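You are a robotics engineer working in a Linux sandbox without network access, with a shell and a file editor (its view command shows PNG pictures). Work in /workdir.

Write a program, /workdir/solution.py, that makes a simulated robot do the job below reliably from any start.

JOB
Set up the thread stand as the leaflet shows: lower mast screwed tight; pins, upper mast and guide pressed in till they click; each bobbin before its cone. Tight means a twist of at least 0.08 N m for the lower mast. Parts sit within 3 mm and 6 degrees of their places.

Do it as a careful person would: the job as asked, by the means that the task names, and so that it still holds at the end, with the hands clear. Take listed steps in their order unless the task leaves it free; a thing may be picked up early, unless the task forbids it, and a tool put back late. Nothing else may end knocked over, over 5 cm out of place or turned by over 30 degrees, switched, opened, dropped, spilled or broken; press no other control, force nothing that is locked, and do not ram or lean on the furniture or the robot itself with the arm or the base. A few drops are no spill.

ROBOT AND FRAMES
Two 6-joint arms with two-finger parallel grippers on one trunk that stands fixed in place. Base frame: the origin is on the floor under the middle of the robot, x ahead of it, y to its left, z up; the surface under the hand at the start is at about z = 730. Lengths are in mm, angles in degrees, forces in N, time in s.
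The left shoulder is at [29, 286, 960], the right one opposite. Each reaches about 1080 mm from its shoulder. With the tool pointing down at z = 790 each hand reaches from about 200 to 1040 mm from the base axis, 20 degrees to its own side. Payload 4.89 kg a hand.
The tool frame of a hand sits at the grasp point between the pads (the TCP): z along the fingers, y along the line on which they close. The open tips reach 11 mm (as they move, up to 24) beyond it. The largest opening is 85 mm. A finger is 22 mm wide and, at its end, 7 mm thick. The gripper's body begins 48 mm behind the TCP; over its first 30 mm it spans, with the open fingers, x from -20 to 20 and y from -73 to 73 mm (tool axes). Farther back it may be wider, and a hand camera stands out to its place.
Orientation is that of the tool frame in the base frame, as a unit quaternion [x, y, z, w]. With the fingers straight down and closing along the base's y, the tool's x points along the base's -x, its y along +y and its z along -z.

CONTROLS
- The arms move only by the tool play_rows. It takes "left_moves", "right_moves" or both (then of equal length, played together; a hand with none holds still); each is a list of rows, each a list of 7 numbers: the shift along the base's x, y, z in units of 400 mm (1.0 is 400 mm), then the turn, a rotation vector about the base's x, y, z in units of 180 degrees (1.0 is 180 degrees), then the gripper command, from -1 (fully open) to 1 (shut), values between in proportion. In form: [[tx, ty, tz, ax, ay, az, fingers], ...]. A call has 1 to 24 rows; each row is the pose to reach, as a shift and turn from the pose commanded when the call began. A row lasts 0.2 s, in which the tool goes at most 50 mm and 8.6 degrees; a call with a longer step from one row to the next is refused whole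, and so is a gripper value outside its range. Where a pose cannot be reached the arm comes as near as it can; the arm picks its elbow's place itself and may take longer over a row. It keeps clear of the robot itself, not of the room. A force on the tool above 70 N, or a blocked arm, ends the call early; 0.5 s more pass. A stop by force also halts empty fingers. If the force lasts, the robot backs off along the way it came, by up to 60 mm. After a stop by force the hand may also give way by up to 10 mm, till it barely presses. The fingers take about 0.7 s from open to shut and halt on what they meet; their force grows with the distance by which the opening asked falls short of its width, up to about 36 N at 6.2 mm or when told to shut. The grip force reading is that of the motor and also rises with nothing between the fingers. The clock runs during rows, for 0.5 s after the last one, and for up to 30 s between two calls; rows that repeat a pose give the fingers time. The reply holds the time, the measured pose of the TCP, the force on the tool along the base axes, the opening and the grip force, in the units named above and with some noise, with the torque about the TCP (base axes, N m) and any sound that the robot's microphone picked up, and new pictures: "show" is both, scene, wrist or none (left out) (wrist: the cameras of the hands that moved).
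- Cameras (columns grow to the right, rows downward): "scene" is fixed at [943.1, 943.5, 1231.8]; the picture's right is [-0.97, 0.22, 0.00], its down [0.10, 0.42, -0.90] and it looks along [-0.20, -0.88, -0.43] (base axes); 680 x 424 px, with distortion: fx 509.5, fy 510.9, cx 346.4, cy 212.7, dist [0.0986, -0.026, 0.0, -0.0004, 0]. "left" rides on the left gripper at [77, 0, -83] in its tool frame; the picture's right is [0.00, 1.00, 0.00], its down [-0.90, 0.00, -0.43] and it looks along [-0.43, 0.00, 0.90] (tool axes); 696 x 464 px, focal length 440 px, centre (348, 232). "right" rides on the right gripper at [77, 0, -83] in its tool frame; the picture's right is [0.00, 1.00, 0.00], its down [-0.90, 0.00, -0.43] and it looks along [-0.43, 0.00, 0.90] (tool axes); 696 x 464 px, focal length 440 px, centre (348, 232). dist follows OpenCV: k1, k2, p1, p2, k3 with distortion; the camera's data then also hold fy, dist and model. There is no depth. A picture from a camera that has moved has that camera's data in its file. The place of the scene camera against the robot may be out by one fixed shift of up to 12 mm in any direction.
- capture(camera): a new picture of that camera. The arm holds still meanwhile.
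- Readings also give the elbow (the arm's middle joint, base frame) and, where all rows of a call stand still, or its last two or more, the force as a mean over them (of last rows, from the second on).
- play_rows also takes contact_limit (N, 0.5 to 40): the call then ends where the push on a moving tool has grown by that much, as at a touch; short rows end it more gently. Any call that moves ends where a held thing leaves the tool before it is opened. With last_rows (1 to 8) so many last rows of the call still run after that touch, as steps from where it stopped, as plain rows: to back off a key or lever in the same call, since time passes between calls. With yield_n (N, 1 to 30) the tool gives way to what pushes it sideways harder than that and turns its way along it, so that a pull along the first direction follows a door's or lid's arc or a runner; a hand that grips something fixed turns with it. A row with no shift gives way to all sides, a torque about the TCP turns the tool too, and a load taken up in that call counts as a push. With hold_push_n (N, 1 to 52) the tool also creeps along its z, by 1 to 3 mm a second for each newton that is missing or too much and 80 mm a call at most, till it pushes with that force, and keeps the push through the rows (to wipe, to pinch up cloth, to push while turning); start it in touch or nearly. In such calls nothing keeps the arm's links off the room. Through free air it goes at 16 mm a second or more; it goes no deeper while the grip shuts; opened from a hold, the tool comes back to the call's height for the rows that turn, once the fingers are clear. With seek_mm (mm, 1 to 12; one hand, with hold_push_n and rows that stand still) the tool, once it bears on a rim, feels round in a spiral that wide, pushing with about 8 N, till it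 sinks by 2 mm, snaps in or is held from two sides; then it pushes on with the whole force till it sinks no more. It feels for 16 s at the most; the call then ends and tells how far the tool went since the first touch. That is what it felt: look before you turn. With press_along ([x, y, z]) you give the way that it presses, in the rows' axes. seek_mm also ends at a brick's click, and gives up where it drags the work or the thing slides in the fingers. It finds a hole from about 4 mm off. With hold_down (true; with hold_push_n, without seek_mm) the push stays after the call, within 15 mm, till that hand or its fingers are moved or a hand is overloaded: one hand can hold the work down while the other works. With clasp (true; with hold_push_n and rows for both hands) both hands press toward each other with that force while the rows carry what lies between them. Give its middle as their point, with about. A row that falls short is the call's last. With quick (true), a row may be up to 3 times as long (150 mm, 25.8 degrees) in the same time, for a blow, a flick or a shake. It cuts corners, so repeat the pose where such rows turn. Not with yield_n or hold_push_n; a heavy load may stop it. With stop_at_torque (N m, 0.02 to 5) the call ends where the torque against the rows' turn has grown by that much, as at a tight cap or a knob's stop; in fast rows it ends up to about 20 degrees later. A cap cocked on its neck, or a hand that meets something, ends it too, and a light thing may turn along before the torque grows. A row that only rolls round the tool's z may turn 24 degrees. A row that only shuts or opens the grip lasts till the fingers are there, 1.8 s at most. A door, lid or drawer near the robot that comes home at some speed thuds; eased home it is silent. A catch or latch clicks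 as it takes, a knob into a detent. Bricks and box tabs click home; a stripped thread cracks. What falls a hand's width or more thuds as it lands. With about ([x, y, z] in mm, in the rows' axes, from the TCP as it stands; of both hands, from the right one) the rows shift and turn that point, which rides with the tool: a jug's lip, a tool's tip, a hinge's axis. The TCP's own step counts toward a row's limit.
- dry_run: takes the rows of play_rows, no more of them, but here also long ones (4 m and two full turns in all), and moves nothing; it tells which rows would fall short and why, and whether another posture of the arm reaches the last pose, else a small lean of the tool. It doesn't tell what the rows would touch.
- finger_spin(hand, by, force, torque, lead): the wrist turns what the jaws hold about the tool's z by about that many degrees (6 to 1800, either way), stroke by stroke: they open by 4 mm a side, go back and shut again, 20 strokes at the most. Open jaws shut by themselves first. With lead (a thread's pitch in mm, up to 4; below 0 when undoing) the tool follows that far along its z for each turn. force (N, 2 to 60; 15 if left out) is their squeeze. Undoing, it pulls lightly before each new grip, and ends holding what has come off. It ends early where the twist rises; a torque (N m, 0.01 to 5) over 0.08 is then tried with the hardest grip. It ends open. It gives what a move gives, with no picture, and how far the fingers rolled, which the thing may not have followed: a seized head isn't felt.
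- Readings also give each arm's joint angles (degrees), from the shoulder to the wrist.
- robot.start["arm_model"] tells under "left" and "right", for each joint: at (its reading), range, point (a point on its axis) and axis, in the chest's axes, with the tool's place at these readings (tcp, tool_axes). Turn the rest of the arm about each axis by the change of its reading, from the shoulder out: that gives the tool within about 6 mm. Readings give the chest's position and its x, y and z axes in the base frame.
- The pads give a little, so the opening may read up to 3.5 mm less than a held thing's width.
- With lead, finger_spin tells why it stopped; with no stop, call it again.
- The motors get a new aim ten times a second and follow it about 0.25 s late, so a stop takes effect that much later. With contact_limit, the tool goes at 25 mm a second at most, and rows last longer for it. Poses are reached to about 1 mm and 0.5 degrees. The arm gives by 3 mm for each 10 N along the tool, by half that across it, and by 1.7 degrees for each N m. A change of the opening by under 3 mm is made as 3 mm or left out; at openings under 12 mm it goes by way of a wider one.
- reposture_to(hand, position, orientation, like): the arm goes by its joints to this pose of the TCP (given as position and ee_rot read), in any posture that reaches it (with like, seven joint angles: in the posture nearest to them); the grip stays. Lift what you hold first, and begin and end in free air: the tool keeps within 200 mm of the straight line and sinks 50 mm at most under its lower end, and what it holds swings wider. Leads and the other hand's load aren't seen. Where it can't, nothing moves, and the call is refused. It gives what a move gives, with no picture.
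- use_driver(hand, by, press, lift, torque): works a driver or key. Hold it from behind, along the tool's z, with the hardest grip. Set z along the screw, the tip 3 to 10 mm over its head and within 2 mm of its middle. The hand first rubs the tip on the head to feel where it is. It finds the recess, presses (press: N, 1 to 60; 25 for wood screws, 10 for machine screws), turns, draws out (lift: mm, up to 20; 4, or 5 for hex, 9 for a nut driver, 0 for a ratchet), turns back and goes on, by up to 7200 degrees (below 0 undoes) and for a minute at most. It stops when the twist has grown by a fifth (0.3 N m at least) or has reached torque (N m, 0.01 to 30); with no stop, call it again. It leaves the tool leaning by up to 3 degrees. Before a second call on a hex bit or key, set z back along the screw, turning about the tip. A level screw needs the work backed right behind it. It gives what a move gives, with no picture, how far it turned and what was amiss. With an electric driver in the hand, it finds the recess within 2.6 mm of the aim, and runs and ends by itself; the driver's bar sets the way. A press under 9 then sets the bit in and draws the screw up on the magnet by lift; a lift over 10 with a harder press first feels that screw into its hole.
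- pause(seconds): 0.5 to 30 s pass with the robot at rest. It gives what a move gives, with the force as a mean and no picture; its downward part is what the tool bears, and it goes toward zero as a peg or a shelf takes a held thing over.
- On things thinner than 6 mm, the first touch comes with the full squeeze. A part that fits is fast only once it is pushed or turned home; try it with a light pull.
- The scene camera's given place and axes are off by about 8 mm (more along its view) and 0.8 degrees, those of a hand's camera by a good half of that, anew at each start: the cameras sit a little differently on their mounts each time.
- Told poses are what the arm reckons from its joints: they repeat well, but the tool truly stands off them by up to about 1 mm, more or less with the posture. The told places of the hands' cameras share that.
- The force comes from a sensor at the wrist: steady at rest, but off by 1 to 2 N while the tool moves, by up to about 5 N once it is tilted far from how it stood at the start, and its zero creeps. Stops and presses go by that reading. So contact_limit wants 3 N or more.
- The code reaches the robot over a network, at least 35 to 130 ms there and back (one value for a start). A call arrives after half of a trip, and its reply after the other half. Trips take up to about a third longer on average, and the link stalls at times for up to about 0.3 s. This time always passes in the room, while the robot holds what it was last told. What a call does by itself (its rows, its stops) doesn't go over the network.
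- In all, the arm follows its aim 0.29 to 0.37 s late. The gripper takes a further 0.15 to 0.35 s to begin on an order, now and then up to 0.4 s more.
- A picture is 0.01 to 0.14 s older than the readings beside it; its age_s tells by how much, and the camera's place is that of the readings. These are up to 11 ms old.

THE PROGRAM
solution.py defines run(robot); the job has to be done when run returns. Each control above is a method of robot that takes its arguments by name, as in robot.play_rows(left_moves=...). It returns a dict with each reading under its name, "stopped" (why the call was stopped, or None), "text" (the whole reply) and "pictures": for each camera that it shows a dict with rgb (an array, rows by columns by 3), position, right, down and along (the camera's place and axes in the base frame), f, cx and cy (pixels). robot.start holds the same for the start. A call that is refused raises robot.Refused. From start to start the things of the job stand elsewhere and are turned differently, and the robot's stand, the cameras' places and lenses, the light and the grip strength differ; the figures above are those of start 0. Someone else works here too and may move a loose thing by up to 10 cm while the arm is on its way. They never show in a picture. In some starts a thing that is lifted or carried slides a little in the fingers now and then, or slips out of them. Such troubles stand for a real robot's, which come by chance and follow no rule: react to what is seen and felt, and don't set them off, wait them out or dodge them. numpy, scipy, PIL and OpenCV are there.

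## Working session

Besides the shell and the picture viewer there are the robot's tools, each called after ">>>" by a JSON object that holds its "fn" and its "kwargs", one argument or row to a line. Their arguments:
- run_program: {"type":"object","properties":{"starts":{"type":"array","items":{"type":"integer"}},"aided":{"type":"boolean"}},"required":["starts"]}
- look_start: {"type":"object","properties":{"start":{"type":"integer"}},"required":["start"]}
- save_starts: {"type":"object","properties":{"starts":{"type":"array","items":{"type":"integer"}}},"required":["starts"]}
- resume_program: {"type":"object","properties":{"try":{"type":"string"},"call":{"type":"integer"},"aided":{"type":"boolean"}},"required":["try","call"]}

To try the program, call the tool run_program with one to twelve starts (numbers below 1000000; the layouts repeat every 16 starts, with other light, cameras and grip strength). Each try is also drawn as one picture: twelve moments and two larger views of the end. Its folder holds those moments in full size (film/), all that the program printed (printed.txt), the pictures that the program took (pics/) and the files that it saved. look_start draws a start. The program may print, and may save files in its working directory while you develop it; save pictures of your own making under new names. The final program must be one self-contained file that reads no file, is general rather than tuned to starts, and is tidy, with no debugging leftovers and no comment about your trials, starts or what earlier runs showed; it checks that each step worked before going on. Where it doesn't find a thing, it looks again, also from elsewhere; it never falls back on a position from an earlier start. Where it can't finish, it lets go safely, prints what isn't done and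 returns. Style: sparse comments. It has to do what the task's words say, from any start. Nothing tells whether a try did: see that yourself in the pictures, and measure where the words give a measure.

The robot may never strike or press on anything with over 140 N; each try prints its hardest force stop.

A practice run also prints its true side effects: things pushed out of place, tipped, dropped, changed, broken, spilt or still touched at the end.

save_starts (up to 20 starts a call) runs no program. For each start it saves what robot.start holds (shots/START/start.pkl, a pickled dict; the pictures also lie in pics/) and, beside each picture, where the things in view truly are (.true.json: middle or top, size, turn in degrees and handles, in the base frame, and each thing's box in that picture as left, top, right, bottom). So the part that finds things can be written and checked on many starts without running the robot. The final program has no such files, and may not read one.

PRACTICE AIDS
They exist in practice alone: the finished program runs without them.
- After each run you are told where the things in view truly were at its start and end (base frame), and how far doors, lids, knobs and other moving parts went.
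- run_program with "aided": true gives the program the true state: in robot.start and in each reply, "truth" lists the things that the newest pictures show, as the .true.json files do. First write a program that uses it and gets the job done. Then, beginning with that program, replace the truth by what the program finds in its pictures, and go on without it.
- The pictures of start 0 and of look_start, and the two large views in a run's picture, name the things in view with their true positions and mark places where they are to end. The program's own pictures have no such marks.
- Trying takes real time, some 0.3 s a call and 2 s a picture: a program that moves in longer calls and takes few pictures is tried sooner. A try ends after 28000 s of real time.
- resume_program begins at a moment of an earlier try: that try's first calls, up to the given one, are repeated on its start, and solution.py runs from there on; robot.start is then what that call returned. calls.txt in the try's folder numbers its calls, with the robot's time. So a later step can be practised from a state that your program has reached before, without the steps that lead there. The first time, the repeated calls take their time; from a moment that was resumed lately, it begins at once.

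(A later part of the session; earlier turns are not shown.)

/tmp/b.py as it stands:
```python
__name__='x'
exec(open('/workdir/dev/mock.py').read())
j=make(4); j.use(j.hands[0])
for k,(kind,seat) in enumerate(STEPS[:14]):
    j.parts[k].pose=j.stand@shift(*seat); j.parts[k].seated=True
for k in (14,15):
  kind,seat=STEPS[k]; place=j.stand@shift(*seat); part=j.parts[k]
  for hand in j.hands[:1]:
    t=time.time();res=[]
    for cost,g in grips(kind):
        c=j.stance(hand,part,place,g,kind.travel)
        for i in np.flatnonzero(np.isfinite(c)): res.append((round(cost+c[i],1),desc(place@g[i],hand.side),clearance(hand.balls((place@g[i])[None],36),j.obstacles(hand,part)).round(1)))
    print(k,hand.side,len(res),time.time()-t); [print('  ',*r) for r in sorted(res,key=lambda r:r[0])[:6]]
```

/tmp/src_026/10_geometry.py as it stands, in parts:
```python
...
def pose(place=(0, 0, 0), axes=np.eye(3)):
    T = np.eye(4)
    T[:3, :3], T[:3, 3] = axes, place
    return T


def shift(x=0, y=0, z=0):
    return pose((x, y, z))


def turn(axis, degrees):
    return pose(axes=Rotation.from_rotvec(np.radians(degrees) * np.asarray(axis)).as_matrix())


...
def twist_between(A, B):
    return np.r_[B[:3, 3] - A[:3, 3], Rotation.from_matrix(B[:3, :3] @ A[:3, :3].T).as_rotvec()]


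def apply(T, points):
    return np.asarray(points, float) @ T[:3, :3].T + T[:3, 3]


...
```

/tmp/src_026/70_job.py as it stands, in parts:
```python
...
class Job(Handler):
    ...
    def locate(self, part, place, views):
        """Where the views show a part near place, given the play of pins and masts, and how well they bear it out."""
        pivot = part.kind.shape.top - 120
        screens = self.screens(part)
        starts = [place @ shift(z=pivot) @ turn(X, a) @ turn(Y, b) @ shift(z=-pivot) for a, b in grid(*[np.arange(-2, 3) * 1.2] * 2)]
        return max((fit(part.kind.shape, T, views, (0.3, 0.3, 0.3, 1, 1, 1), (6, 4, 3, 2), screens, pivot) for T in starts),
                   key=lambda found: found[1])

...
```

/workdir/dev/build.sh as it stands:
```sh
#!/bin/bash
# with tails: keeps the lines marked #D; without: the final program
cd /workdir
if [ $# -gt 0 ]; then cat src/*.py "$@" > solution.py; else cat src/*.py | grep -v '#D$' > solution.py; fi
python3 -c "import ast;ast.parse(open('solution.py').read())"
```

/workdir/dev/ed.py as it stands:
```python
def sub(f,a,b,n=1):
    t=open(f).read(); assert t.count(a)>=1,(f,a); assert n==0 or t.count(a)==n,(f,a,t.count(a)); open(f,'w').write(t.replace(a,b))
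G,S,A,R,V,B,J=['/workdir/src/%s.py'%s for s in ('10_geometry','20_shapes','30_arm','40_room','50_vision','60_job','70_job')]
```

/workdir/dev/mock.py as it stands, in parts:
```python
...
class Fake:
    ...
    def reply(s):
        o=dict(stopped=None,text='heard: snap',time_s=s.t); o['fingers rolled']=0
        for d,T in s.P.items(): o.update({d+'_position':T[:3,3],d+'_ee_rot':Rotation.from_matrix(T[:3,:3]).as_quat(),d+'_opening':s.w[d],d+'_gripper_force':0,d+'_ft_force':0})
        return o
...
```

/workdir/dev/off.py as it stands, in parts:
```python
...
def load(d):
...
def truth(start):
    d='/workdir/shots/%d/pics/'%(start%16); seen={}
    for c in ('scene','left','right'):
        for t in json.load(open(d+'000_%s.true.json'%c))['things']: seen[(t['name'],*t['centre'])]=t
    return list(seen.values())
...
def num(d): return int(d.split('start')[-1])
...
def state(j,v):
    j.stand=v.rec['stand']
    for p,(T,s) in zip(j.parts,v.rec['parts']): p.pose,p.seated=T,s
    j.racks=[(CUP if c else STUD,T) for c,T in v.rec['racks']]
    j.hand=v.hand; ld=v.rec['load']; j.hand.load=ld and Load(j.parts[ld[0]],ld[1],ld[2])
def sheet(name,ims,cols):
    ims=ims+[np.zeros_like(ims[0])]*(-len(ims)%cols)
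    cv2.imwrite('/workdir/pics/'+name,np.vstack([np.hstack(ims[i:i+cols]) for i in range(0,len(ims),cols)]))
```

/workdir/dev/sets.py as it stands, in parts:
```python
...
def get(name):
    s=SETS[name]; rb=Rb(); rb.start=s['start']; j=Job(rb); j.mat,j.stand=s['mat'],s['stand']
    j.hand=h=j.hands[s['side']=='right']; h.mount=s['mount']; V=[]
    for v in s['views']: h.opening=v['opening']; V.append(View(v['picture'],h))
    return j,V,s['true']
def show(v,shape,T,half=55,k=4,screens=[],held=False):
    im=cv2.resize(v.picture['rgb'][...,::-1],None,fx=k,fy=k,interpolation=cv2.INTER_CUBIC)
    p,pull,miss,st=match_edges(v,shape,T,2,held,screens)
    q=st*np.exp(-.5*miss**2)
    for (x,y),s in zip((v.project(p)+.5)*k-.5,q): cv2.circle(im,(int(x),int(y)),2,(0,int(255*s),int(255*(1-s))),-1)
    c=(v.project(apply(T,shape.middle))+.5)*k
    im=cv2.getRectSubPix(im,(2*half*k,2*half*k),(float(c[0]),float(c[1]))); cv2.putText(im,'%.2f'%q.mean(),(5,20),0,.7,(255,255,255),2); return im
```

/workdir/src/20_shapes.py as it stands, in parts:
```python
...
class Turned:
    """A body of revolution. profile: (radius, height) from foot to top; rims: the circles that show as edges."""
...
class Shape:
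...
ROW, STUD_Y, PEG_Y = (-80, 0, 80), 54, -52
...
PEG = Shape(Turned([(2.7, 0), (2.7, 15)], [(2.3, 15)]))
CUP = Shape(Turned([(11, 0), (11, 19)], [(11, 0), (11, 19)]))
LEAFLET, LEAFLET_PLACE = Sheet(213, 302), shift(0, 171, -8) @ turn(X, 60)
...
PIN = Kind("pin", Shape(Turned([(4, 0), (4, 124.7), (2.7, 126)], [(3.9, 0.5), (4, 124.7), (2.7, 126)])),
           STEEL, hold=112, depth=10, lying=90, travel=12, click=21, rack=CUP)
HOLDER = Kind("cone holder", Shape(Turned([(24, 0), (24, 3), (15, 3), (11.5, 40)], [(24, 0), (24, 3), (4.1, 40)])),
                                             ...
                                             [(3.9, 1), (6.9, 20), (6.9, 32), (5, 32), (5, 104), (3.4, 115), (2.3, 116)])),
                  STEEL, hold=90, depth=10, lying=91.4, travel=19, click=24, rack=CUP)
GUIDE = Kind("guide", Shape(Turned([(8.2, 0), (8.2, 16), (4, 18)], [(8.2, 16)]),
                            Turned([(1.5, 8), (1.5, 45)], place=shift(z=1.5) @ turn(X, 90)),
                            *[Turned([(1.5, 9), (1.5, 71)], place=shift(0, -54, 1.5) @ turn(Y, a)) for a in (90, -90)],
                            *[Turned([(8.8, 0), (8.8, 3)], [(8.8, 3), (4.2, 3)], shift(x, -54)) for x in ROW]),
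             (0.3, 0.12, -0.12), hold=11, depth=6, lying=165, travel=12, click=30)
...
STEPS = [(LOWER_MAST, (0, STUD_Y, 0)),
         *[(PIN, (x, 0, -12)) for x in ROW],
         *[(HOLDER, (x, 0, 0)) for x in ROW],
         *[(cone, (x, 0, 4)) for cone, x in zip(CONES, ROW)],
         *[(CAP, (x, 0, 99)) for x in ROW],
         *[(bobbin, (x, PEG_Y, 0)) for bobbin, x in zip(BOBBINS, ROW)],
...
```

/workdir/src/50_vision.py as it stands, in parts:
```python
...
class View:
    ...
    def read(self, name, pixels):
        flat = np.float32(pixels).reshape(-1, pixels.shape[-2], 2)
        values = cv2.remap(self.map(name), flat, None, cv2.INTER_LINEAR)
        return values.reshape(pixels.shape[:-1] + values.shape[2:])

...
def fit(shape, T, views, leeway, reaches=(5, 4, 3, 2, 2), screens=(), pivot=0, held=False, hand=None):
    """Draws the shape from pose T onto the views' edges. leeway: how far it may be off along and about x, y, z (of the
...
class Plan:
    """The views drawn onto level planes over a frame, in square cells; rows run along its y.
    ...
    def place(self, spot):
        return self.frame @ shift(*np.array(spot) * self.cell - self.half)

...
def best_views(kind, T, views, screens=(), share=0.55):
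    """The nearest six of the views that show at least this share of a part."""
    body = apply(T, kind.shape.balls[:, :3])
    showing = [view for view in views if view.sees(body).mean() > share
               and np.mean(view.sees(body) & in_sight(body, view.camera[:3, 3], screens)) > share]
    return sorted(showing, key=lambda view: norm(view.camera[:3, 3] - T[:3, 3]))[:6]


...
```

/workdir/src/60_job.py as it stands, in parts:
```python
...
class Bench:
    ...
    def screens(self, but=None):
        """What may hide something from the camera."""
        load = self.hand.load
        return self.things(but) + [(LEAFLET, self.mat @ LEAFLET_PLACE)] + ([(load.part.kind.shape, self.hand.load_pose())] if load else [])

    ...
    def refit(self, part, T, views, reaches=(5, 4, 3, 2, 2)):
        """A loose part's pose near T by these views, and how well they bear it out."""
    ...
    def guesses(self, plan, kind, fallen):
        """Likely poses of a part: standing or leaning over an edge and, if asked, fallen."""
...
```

```bash
cd /workdir && cat > /tmp/a.py <<'E'
exec(open('/workdir/dev/sets.py').read())
ims=[]
for name in ('017_start49','026_start66','021_start31'):
    j,V,true=get(name); j.hand.reply['time_s']=0
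    plan=Plan(V,j.mat@shift(0,45),(500,270),2); j.first_plan=plan
    tr=[np.array(t['centre']) for t in truth(num(name)) if 'spool pin' in t['name']]
    for T in j.guesses(plan,PIN,False):
        d=min((c-apply(T,63*Z) for c in tr),key=norm)
        if norm(d)<12:
            sc=j.screens(); near=best_views(PIN,T,V,sc)
            F,s=fit(PIN.stored,T,near,(4,4,.3,.1,.1,4),(5,4,3,2),sc); G,s2=fit(PIN.stored,T,near,(4,4,3,6,6,4),(5,4,3,2),sc,63)
            print(name,d.round(1),len(near),'flat %.2f'%s,(F[:3,3]-T[:3,3]).round(1),'free %.2f'%s2,(G[:3,3]-T[:3,3]).round(1))
            if s<0.76 and len(ims)<12: ims+=[show(v,PIN.stored,F,half=80,k=3) for v in (near*6)[:4]]
sheet('a.png',ims,4)
E
python3 /tmp/a.py
```

```text
017_start49 [ 0.1  0.3 -0.2] 2 flat 0.85 [-0.1  1.3  0. ] free 0.88 [-0.1  1.2  1.9]
017_start49 [ 0.2 -0.7 -0.2] 3 flat 0.74 [ 0.2 -0.2  0.2] free 0.82 [ 0.1 -0.3  2.7]
017_start49 [ 0.3  0.3 -0.2] 3 flat 0.76 [0.5 0.8 0.4] free 0.80 [0.3 0.7 2. ]
026_start66 [-0.3  0.2  0.2] 2 flat 0.78 [0.1 0.3 0. ] free 0.81 [0.1 0.1 2. ]
026_start66 [-0.1  1.2  0.2] 3 flat 0.72 [0.4 1.  0.2] free 0.79 [0.1 0.6 2.8]
026_start66 [0.1 0.2 0.2] 3 flat 0.76 [ 0.7 -0.1  0.2] free 0.79 [ 0.5 -0.1  1.7]
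021_start31 [-0.2  1.5 -0.4] 4 flat 0.78 [-1.3  0.9  0.3] free 0.79 [-1.4  0.9  1. ]
021_start31 [-0.   0.5 -0.4] 6 flat 0.72 [-0.9  0.2  0.3] free 0.72 [-1.   0.2  0.8]
021_start31 [ 0.2  1.5 -0.4] 2 flat 0.66 [-1.1  0.6  0.1] free 0.69 [-1.5  0.6  1.4]
```

View /workdir/pics/a.png

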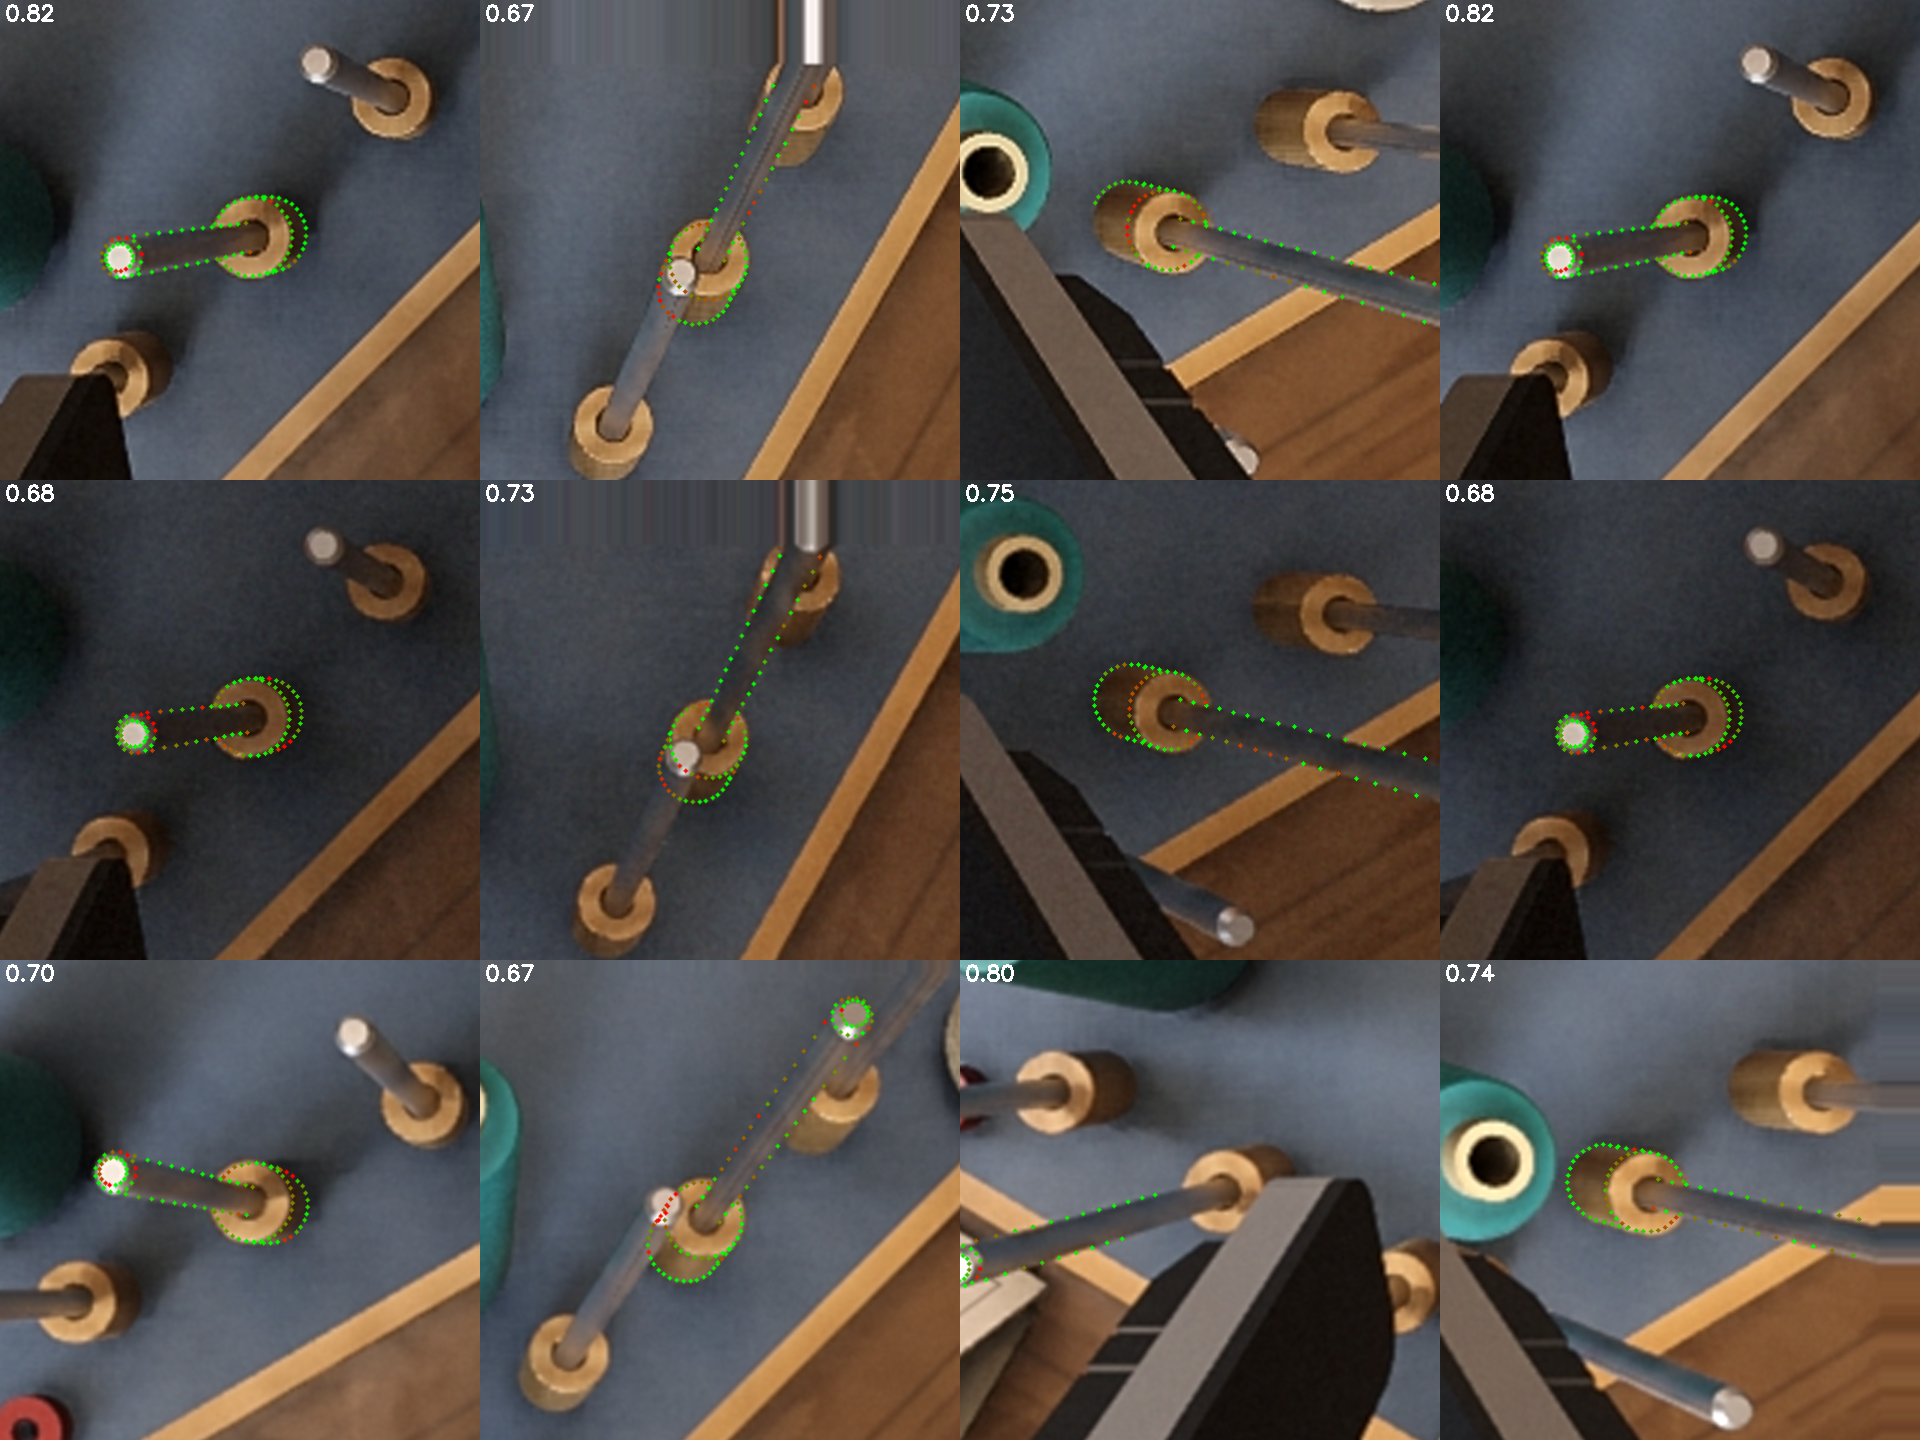

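```bash
cd /workdir && cat > /tmp/a.py <<'E'
exec(open('/workdir/dev/sets.py').read())
res={}
for name in ('017_start49','026_start66','021_start31','026_start69','026_start72','026_start74','021_start29','010_start40'):
    j,V,true=get(name)
    for q,T in zip(j.parts,true):
        if q.kind.rack is CUP:
            kind=q.kind; T=pose([*apply(T,90*Z)[:2],j.mat[2,3]]); near=best_views(kind,T,V)
            T=fit(kind.stored,T,near,(4,4,.3,.1,.1,4),(5,4,3,2))[0]
            for h in (17,18,19,20,21,22,23):
                for r in (10.6,11,11.4):
                    S=Shape(*kind.shape.pieces,Turned([(r,0),(r,h)],[(r,0),(r,h)]))
                    res.setdefault((kind.name,h,r),[]).append(fit(S,T,near,(4,4,.1,.1,.1,4),(3,2,2))[1])
for k in ('pin','upper mast'):
    for r in (10.6,11,11.4): print(k,r,[round(float(np.mean(res[k,h,r])),3) for h in (17,18,19,20,21,22,23)])
E
python3 /tmp/a.py
```

```text
pin 10.6 [0.73, 0.743, 0.765, 0.787, 0.803, 0.802, 0.787]
pin 11 [0.726, 0.741, 0.769, 0.799, 0.822, 0.821, 0.801]
pin 11.4 [0.704, 0.718, 0.743, 0.77, 0.787, 0.785, 0.763]
upper mast 10.6 [0.829, 0.827, 0.821, 0.811, 0.802, 0.793, 0.783]
upper mast 11 [0.848, 0.852, 0.84, 0.826, 0.813, 0.8, 0.789]
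upper mast 11.4 [0.823, 0.828, 0.821, 0.804, 0.786, 0.77, 0.759]
```

```bash
cd /workdir && cat > /tmp/e.py <<'E'
exec(open('/workdir/dev/ed.py').read())
sub(S,"CUP = Shape(Turned([(11, 0), (11, 19)], [(11, 0), (11, 19)]))","PIN_CUP, MAST_CUP = (Shape(Turned([(11, 0), (11, top)], [(11, 0), (11, top)])) for top in (21.5, 17.7))")
sub(S,"click=21, rack=CUP","click=21, rack=PIN_CUP")
sub(S,"click=24, rack=CUP","click=24, rack=MAST_CUP")
E
python3 /tmp/e.py; grep -n "CUP" dev/*.py | cut -c1-170
```

```text
dev/det1.py:35:    for name,sh in (('holder',HOLDER),('thread cone',CONE),('cap',CAP),('bobbin',BOBBIN),('pin',Shape(*PIN.pieces,*CUP.pieces)),('lower',LOWER_MAST),('uppe
dev/mk_drop2.py:9:    self.mat,self.stand=_ST['mat'],_ST['stand']; self.racks=[(CUP if c else STUD,T) for c,T in _ST['racks']]
dev/mklay.py:6:    L[num(d)%16]=dict(mat=j.mat,stand=j.stand,parts=[p.pose for p in j.parts],racks=[(s is CUP,T) for s,T in j.racks])
dev/mock.py:30:    l=L[n]; j=Job(Fake(pickle.load(open('/workdir/shots/%d/start.pkl'%n,'rb')))); j.mat,j.stand=l['mat'],l['stand']; j.racks=[(CUP if c else STUD,T) for c,
dev/off.py:52:    j.racks=[(CUP if c else STUD,T) for c,T in v.rec['racks']]
dev/rec.py:24:        parts=[(p.pose,p.seated) for p in j.parts],racks=[(s is CUP,T) for s,T in j.racks],load=self.load and (j.parts.index(self.load.part),self.load.insid
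dev/rec.py:37:        _STATES.append(dict(call=len(j.robot.log),side=j.hand.side,stand=j.stand,parts=[(p.pose,p.seated) for p in j.parts],racks=[(s is CUP,T) for s,T in j
dev/restore.py:14:    self.mat,self.stand=_ST['mat'],_ST['stand']; self.racks=[(CUP if c else STUD,T) for c,T in _ST['racks']]
```

```bash
cd /workdir && sed -i 's/(CUP if c else STUD,T)/([STUD,PIN_CUP,MAST_CUP][c],T)/' dev/*.py && sed -i 's/(s is CUP,T)/([STUD,PIN_CUP,MAST_CUP].index(s),T)/' dev/rec.py dev/mklay.py && cat dev/restore.py | head -30; cat > /tmp/a.py <<'E'
exec(open('/workdir/dev/sets.py').read())
ims=[]
for d in ('026_start69','026_start72','026_start66'):
    j,V,r=load('runs/'+d)
    gv=[v for v in V if v.rec['load'] and v.rec['load'][0]==18]
    v=gv[-1]; state(j,v); T=v.tool@j.hand.load.inside
    ims.append(show(v,GUIDE.shape,T,half=220,k=2,held=True)[200:700])
    v=V[V.index(v)+1]; state(j,v); place=j.stand@shift(*STEPS[-1][1]); T,s=j.locate(j.parts[-1],place,[v]); print(s)
    ims.append(show(v,GUIDE.shape,T,half=220,k=2,screens=j.screens(j.parts[-1]))[200:700])
sheet('a.png',ims,2)
E
python3 /tmp/a.py
```

```text
"""helpers for building resuming solutions"""
import pickle,base64,subprocess,cv2
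def first_views(run):
    r=pickle.load(open('/workdir/runs/'+run+'/rec.pkl','rb'))
    if r.get('first'): return r['first']
    n=next(i for i,v in enumerate(r['views']) if any(T is not None for T,_ in v['parts']))
    return [dict(side=v['side'],opening=v['opening'],picture={**v['picture'],'rgb':cv2.imencode('.jpg',v['picture']['rgb'],[1,98])[1]}) for v in r['views'][:n]]
def build(st,extra='',tails=()):
    open('/tmp/resume_tail.py','w').write('''
import base64 as _b
_ST=_pk.loads(_b.b64decode(%r))
_FIRST.extend(_ST['first'])
def _bearings(self):
    self.mat,self.stand=_ST['mat'],_ST['stand']; self.racks=[([STUD,PIN_CUP,MAST_CUP][c],T) for c,T in _ST['racks']]
    for p,(T,s) in zip(self.parts,_ST['parts']): p.pose,p.seated=T,s
    for h in self.hands:
        h.mount,h.calibrated,h.fingers=_ST['mounts'][h.side],_ST['cal'][h.side],_ST['fingers'][h.side]
        if h.side==_ST['side']: self.hand=h
    V=[]
    for v in _ST['first']:
        w=View({**v['picture'],'rgb':cv2.imdecode(v['picture']['rgb'],1)},self.hands[v['side']=='right']); w.opening=v['opening']; V.append(w)
    self.first_plan=Plan(V,self.mat@shift(0,45),(500,270),2)
Job.get_bearings=_bearings
_note=Hand.note
def _note2(self,reply,aim=None):
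    if self.side+'_opening' not in reply: reply={**_ST['reply'],**{k:v for k,v in reply.items() if k=='pictures'}}
    return _note(self,reply,aim)
Hand.note=_note2
'''%(base64.b64encode(pickle.dumps(st)),)+extra)
    subprocess.check_call(['/workdir/dev/build.sh','dev/rec.py','/tmp/resume_tail.py',*tails])Traceback (most recent call last):
  File "/tmp/a.py", line 6, in <module>
    v=gv[-1]; state(j,v); T=v.tool@j.hand.load.inside
      ~~^^^^
IndexError: list index out of range
```

View /workdir/pics/a.png

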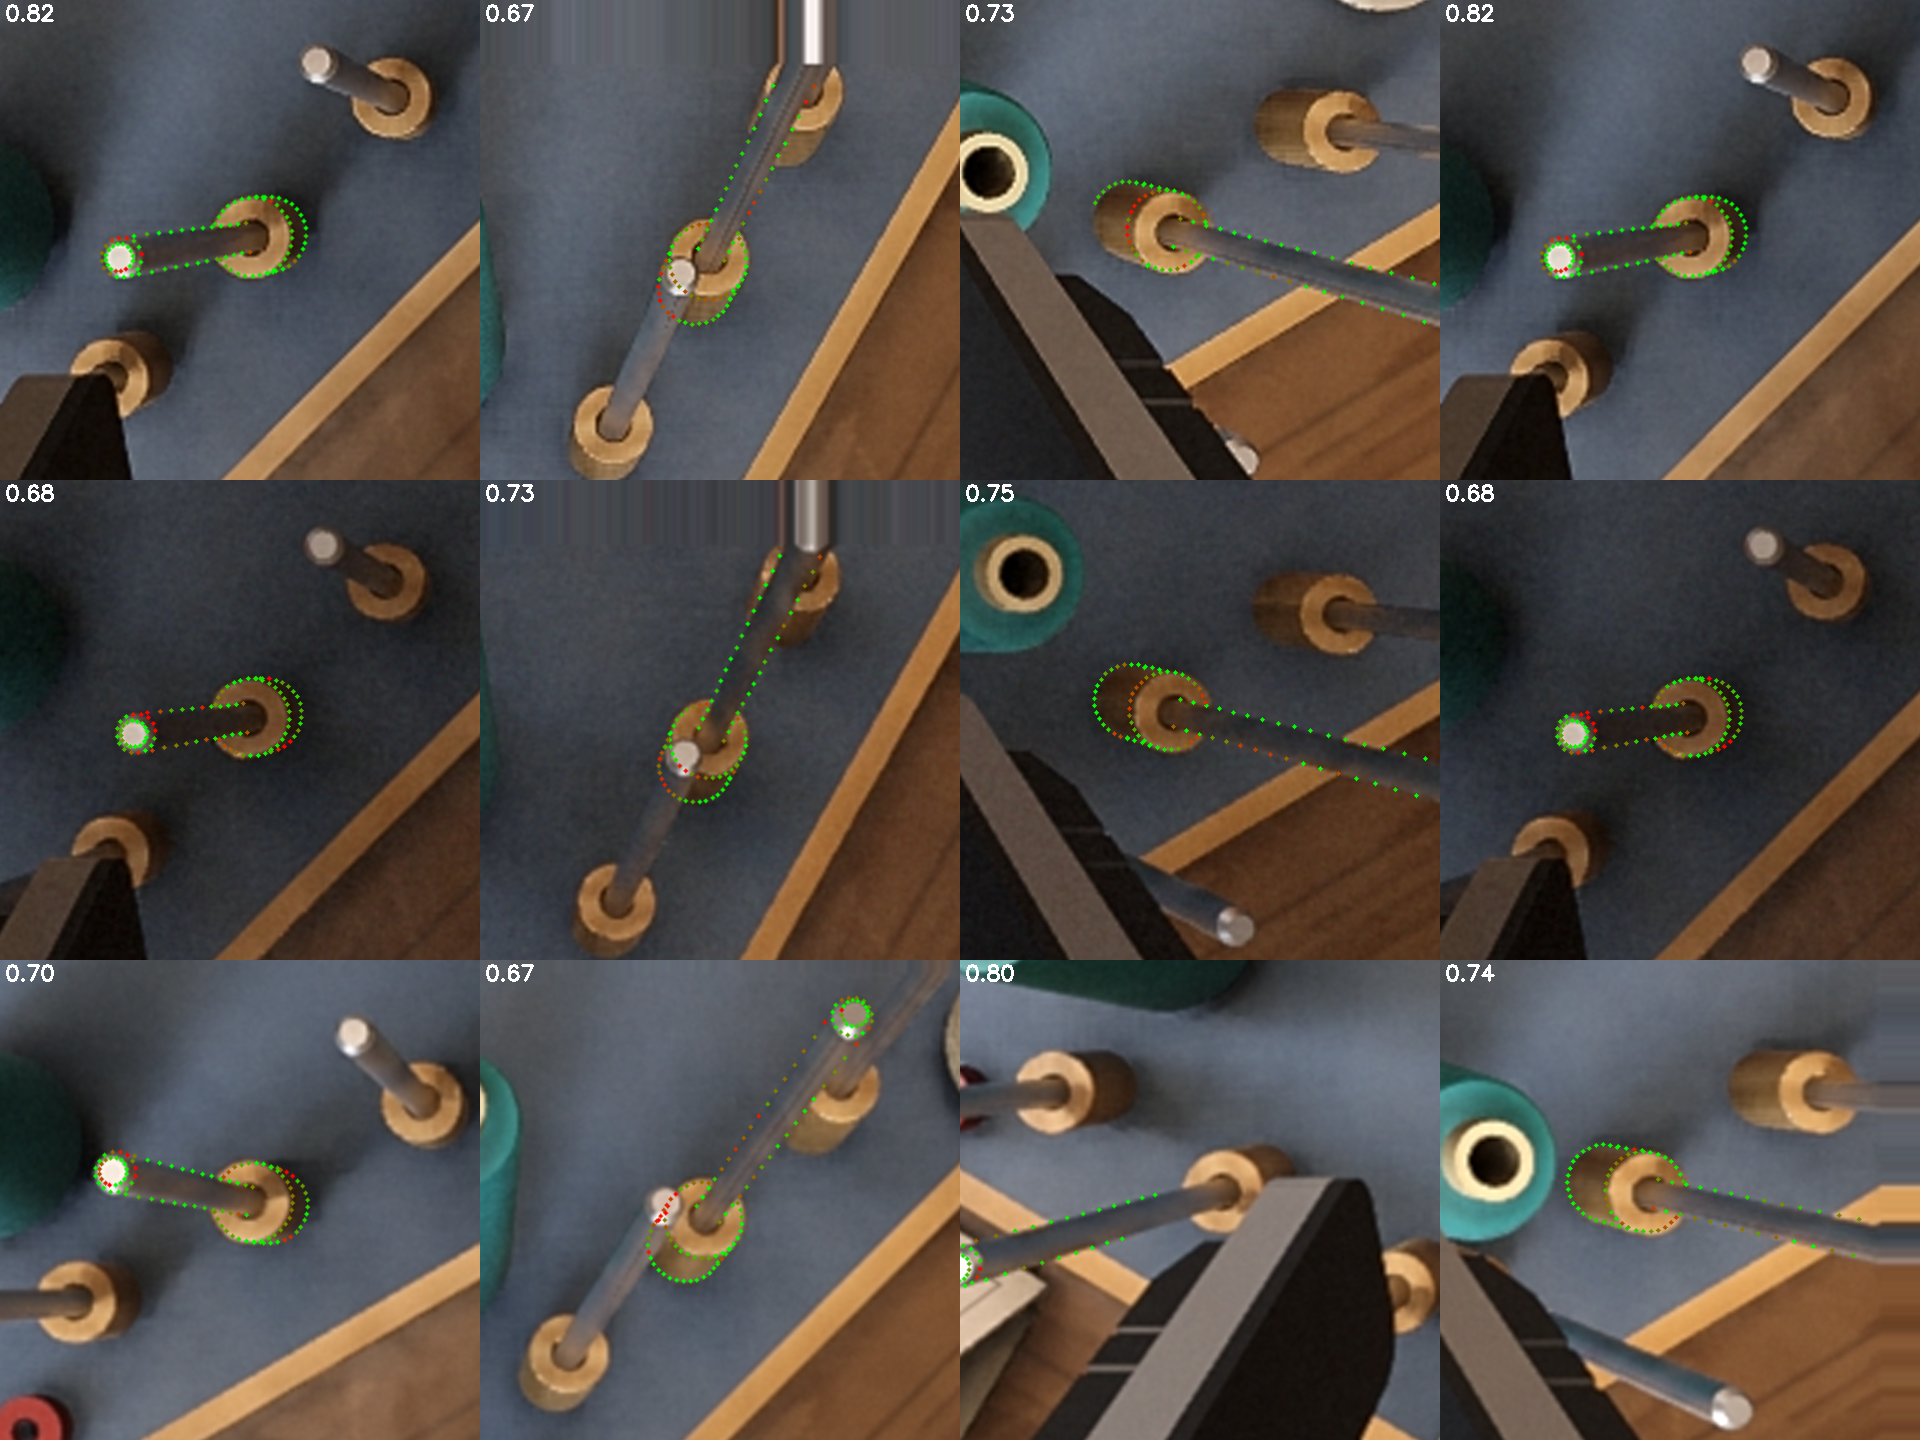

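```bash
cd /workdir && sed -i 's/==18/==17/' /tmp/a.py && python3 /tmp/a.py
```

```text
0.5472484711872722
0.7728448189224331
0.727474629393583
```

View /workdir/pics/a.png

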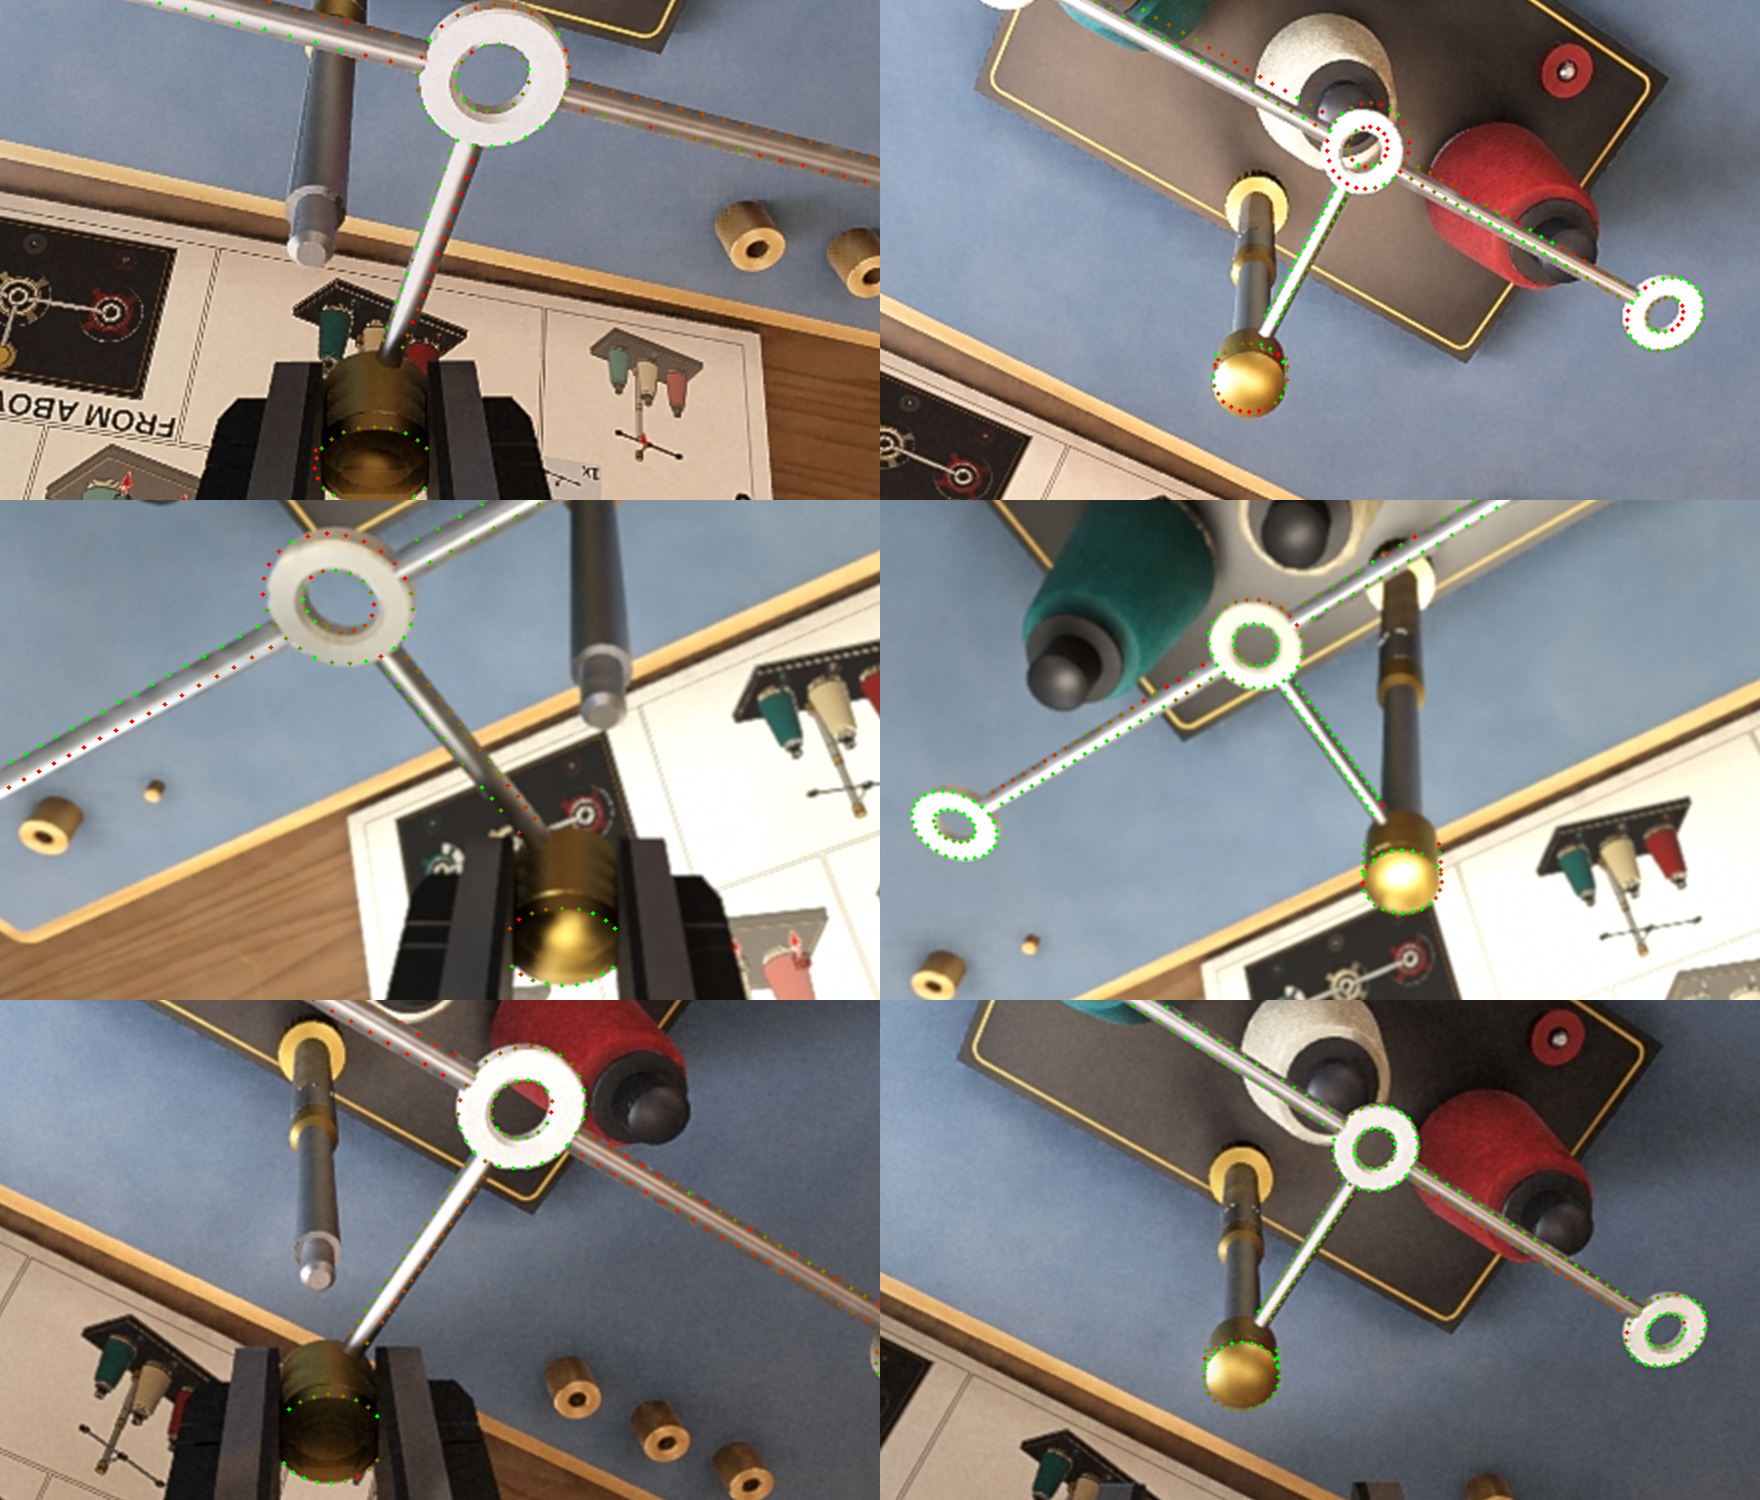

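```bash
cd /workdir && ls runs/026_start69; cat > /tmp/a.py <<'E'
exec(open('/workdir/dev/sets.py').read())
cases=[]
for d in ('026_start69','026_start72','026_start66','026_start64','026_start74','021_start29','021_start31'):
    j,V,r=load('runs/'+d)
    gv=[v for v in V if v.rec['load'] and v.rec['load'][0]==17]
    i=V.index(gv[0]); v=V[i-1]; state(j,v); T,s=j.refit(j.parts[-1],j.parts[-1].pose,[v],(10,8,6,4,3,2)); cases.append(('close',v,T,[],False))
    v=gv[-1]; state(j,v); T=v.tool@j.hand.load.inside; cases.append(('held',v,T,[],True))
    v=V[V.index(v)+1]; state(j,v); place=j.stand@shift(*STEPS[-1][1])
    T,s=max((fit(GUIDE.shape,place@turn(Z,a)@turn(X,b),[v],(1,1,.3,1,1,2),(8,6,4,3,2)) for a in (-4,-2,0,2,4) for b in (-1.5,0,1.5)),key=lambda f:f[1]); cases.append(('seat',v,T,[],False))
    print(d,round(s,2),twist_between(place,T)*np.repeat([1,57.3],3))
    del V
def mk(p):
    rr,rz,eo,ei,eh,hr,hz,dz,arm=p
    return Shape(Turned([(hr,0),(hr,hz),(4,hz+dz)],[(hr,hz)]),Turned([(rr,8),(rr,45)],place=shift(z=rz)@turn(X,90)),
      *[Turned([(rr,9),(rr,71)],place=shift(0,-arm,rz)@turn(Y,a)) for a in (90,-90)],*[Turned([(eo,0),(eo,eh)],[(eo,eh),(ei,eh)],shift(x,-arm)) for x in ROW])
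def score(p):
    S=mk(p); o={}
    for n,v,T,sc,held in cases: o.setdefault(n,[]).append(fit(S,T,[v],(1,1,.3,.1,.1,1) if n=='close' else (1,1,.5,1,1,1),(4,3,2),sc,11,held=held)[1])
    return np.mean(list(o.values())),{k:round(float(np.mean(x)),2) for k,x in o.items()}
p=np.array([1.5,1.5,8.8,4.2,3,8.2,16,2,54]); best=score(p); print(best)
for it in range(3):
  for i,st in enumerate((.2,.4,.2,.2,.4,.2,1,1,.4)):
    for sg in (1,-1):
        while True:
            q=p.copy(); q[i]+=sg*st; s=score(q) if q[i]>0 else (0,)
            if s[0]>best[0]+.001: p,best=q,s
            else: break
  print(p,best,flush=True)
E
python3 /tmp/a.py
```

```text
calls.txt
film
film.png
pics
printed.txt
rec.pkl
solution.py
026_start69 0.78 [ 0.49 -0.48  0.02 -0.67 -1.11  2.84]
026_start72 0.77 [-0.28  1.15 -0.03  0.38  0.38  0.66]
026_start66 0.76 [ 0.97  0.18 -0.05  0.51 -0.19 -1.23]
026_start64 0.81 [-0.31 -0.34 -0.07  0.14 -0.81  1.67]
026_start74 0.8 [ 0.4  -0.57 -0.02 -0.21 -1.46  0.47]
021_start29 0.8 [ 0.08 -0.06 -0.02  0.17 -0.21 -1.33]
021_start31 0.79 [ 1.32 -0.57 -0.1   0.05  0.74  0.33]
(np.float64(0.7234945817852103), {'close': 0.75, 'held': 0.63, 'seat': 0.79})
[ 1.1  2.7  8.6  4.2  3.4  8.  16.   2.  54. ] (np.float64(0.8022582602926069), {'close': 0.86, 'held': 0.7, 'seat': 0.84})
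[ 1.1  2.7  8.6  4.2  3.4  8.  16.   2.  54. ] (np.float64(0.8022582602926069), {'close': 0.86, 'held': 0.7, 'seat': 0.84})
[ 1.1  2.7  8.6  4.2  3.4  8.  16.   2.  54. ] (np.float64(0.8022582602926069), {'close': 0.86, 'held': 0.7, 'seat': 0.84})
```

```bash
cd /workdir && python3 - <<'E'
t=open('/tmp/a.py').read()
t=t[:t.index('p=np.array([1.5')]+'''
for rr in (1.1,1.4,1.6,1.8,2.0,2.2):
    print(rr,[(rz,round(score([rr,rz,8.6,4.2,3.4,8,16,2,54])[0],3)) for rz in (1.2,1.7,2.2,2.7,3.2)],flush=True)
'''
open('/tmp/b.py','w').write(t)
E
python3 /tmp/b.py | tail -6 | sed 's/np.float64//g'
```

```text
1.1 [(1.2, (0.765)), (1.7, (0.784)), (2.2, (0.8)), (2.7, (0.804)), (3.2, (0.799))]
1.4 [(1.2, (0.749)), (1.7, (0.747)), (2.2, (0.749)), (2.7, (0.773)), (3.2, (0.783))]
1.6 [(1.2, (0.755)), (1.7, (0.746)), (2.2, (0.738)), (2.7, (0.74)), (3.2, (0.741))]
1.8 [(1.2, (0.754)), (1.7, (0.758)), (2.2, (0.752)), (2.7, (0.747)), (3.2, (0.739))]
2.0 [(1.2, (0.756)), (1.7, (0.767)), (2.2, (0.766)), (2.7, (0.749)), (3.2, (0.733))]
2.2 [(1.2, (0.702)), (1.7, (0.71)), (2.2, (0.709)), (2.7, (0.701)), (3.2, (0.693))]
```

```bash
cd /workdir && for d in runs/026_start{64,66,69,72,74} runs/021_start{29,31}; do echo $d; grep -A1 -E "plan (guide|upper)" $d/printed.txt | grep -oE "grip [0-9./]+ [0-9]+N|left -?[0-9.]+ (True|False)? ?\[[^]]*\]|PRESS [^[]*\[[^]]*\] -?[0-9.]+" | tr '\n' ';'; echo; done; grep -n -B1 -A6 "cap: " runs/026_start72/printed.txt | cut -c1-600 | head -40
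```

```text
runs/026_start64
grip 10.0/10.0 35N;left 11.5 [-0.4, -0.2, -0.3];left -2.4 True [-3.3, 0.9, 20.0];grip 15.6/16.4 35N;left 3.5 [0.2, -0.4, 0.4];left -1.6 True [-0.8, 0.4, 28.1];
runs/026_start66
grip 9.9/10.0 29N;left 11.1 [0.0, -0.4, -1.0];left -5.1 True [-0.7, -3.0, 20.3];grip 15.7/16.4 29N;left 4.5 [0.3, -0.2, -0.8];left -2.9 True [-0.9, -0.8, 0.8];
runs/026_start69
grip 10.1/10.0 40N;left 11.2 [0.0, -0.3, 0.6];left -0.6 True [-1.0, -0.2, 21.7];grip 16.0/16.4 40N;left 4.0 [-0.4, -0.8, 1.2];left -5.6 False [-0.7, -0.8, 19.9];PRESS 28 True [-2.8, 1.4, 27.5] -12.3;
runs/026_start72
grip 9.9/10.0 36N;left 11.0 [0.2, -1.0, 0.1];left -2.3 True [-3.0, 1.0, 20.7];grip 15.5/16.4 36N;left 3.4 [0.3, -0.7, 0.3];left -0.9 True [-2.6, 0.3, 2.0];
runs/026_start74
grip 9.9/10.0 33N;left 12.1 [-0.3, 0.3, -0.6];left -1.0 True [-1.1, -0.9, 21.4];grip 15.6/16.4 33N;left 4.5 [0.2, 0.1, -0.8];left -0.7 True [-3.4, 1.8, 2.7];
runs/021_start29
grip 10.1/10.0 35N;left 11.2 [0.7, -0.7, -0.2];left -1.9 True [-2.3, -1.2, 21.3];grip 16.0/16.4 36N;left 4.2 [0.4, -0.3, -0.5];left -6.6 False [-1.6, -1.7, 18.2];PRESS 28 True [-0.6, -0.2, 3.1] -11.3;
runs/021_start31
grip 10.0/10.0 38N;left 12.0 [1.4, 1.7, 0.9];left -4.8 True [-0.4, 0.5, 20.7];grip 15.6/16.4 38N;left 4.7 [1.0, -0.2, 0.1];left -8.2 False [1.0, 0.1, 19.2];PRESS 28 True [-0.4, -0.2, 4.4] -13.2;
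27-plan cap left cost 0.6 tilt 0 tip 6.0 [v56 c244] close 0.77 [0.1 0.6 0.2] 0.0 grip 16.5/16.8 36N
28: [v57 c249] [v58 c251] hand 0.55 0.71 [-2.   0.7  1.7] 10.9 SLID [v59 c253] hand 0.73 0.73 [ 0. -0.  0.] -0.1   stand 0.99 [-0.3 -0.4  0. ]  lean 0.93 [-0.3  0.2 -0. ]  sunk 7.4 [-0.1 -0.2]  left 5.5 [0.6, -0.6, 0.8]cap: it sticks 6 mm above its seat
29: [v60 c259] hand 0.74 0.74 [-0.  0. -0.] -0.1   stand 0.97 [ 0.1 -0.   0.1]  lean 0.89 [-0.7  0.3 -0. ]  sunk 8.2 [0. 0.]  left 5.8 [-0.1, -0.2, 0.5]cap: it sticks 6 mm above its seat
30: [v61 c265] hand 0.74 0.74 [ 0. -0. -0.] -0.1   stand 0.99 [ 0.   0.3 -0. ]  lean 0.89 [-1.   0.3  0. ]  sunk 8.0 [ 0.4 -0.4]  left 5.8 [0.8, -1.1, -0.3]cap: it sticks 6 mm above its seat
31- [v62 c271] hand 0.72 0.72 [ 0.1 -0.  -0. ] -0.0   left 1.3 [0.6, -1.9, 0.7]plan cap left cost 0.6 tilt 0 tip 6.0 [v63 c277] close 0.80 [-0.1 -0.3 -1.3] 0.2 grip 16.8/16.8 37N
32- [v64 c282] [v65 c284] hand 0.69 0.69 [0.  0.6 0.3] -0.2   stand 1.00 [ 0.2 -0.2 -0. ]  lean 0.83 [-1.  -0.3 -0. ]  sunk 7.4 [-0.1 -1.1]  left 0.2 [0.8, -0.8, 1.8] [v66 c290] seat 0.83 [ 2.4 -0.3 -0.1]  OK t 714
33-plan cap left cost 0.6 tilt 0 tip 6.0 [v67 c292] close 0.81 [ 0.5  0.1 -0. ] 0.0 grip 16.8/16.8 37N
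34- [v68 c297] [v69 c299] hand 0.70 0.70 [-0.1  0.5  0.1] -0.2   stand 0.99 [-0.  0. -0.]  lean 0.94 [ 0.1 -0.   0. ]  sunk 8.0 [-0.1  0.3]  left -0.1 [-0.3, -1.3, 1.6] [v70 c305] seat 0.85 [-0.4 -0.5  0. ]  OK t 750
35-plan cap left cost 0.6 tilt 0 tip 6.0 [v71 c307] close 0.84 [ 0.5  0.3 -0.1] 0.0 grip 16.8/16.8 37N
36- [v72 c312] [v73 c314] hand 0.72 0.72 [-0.1  0.5  0.2] -0.2   stand 0.99 [ 0.4  0.1 -0.1]  lean 0.78 [ 1.7 -0.8 -0. ]  sunk 8.2 [ 0.2 -0.2]  left -0.2 [0.6, -1.6, 1.9] [v74 c321] seat 0.88 [ 0.2 -0.5 -0. ]  OK t 781
```

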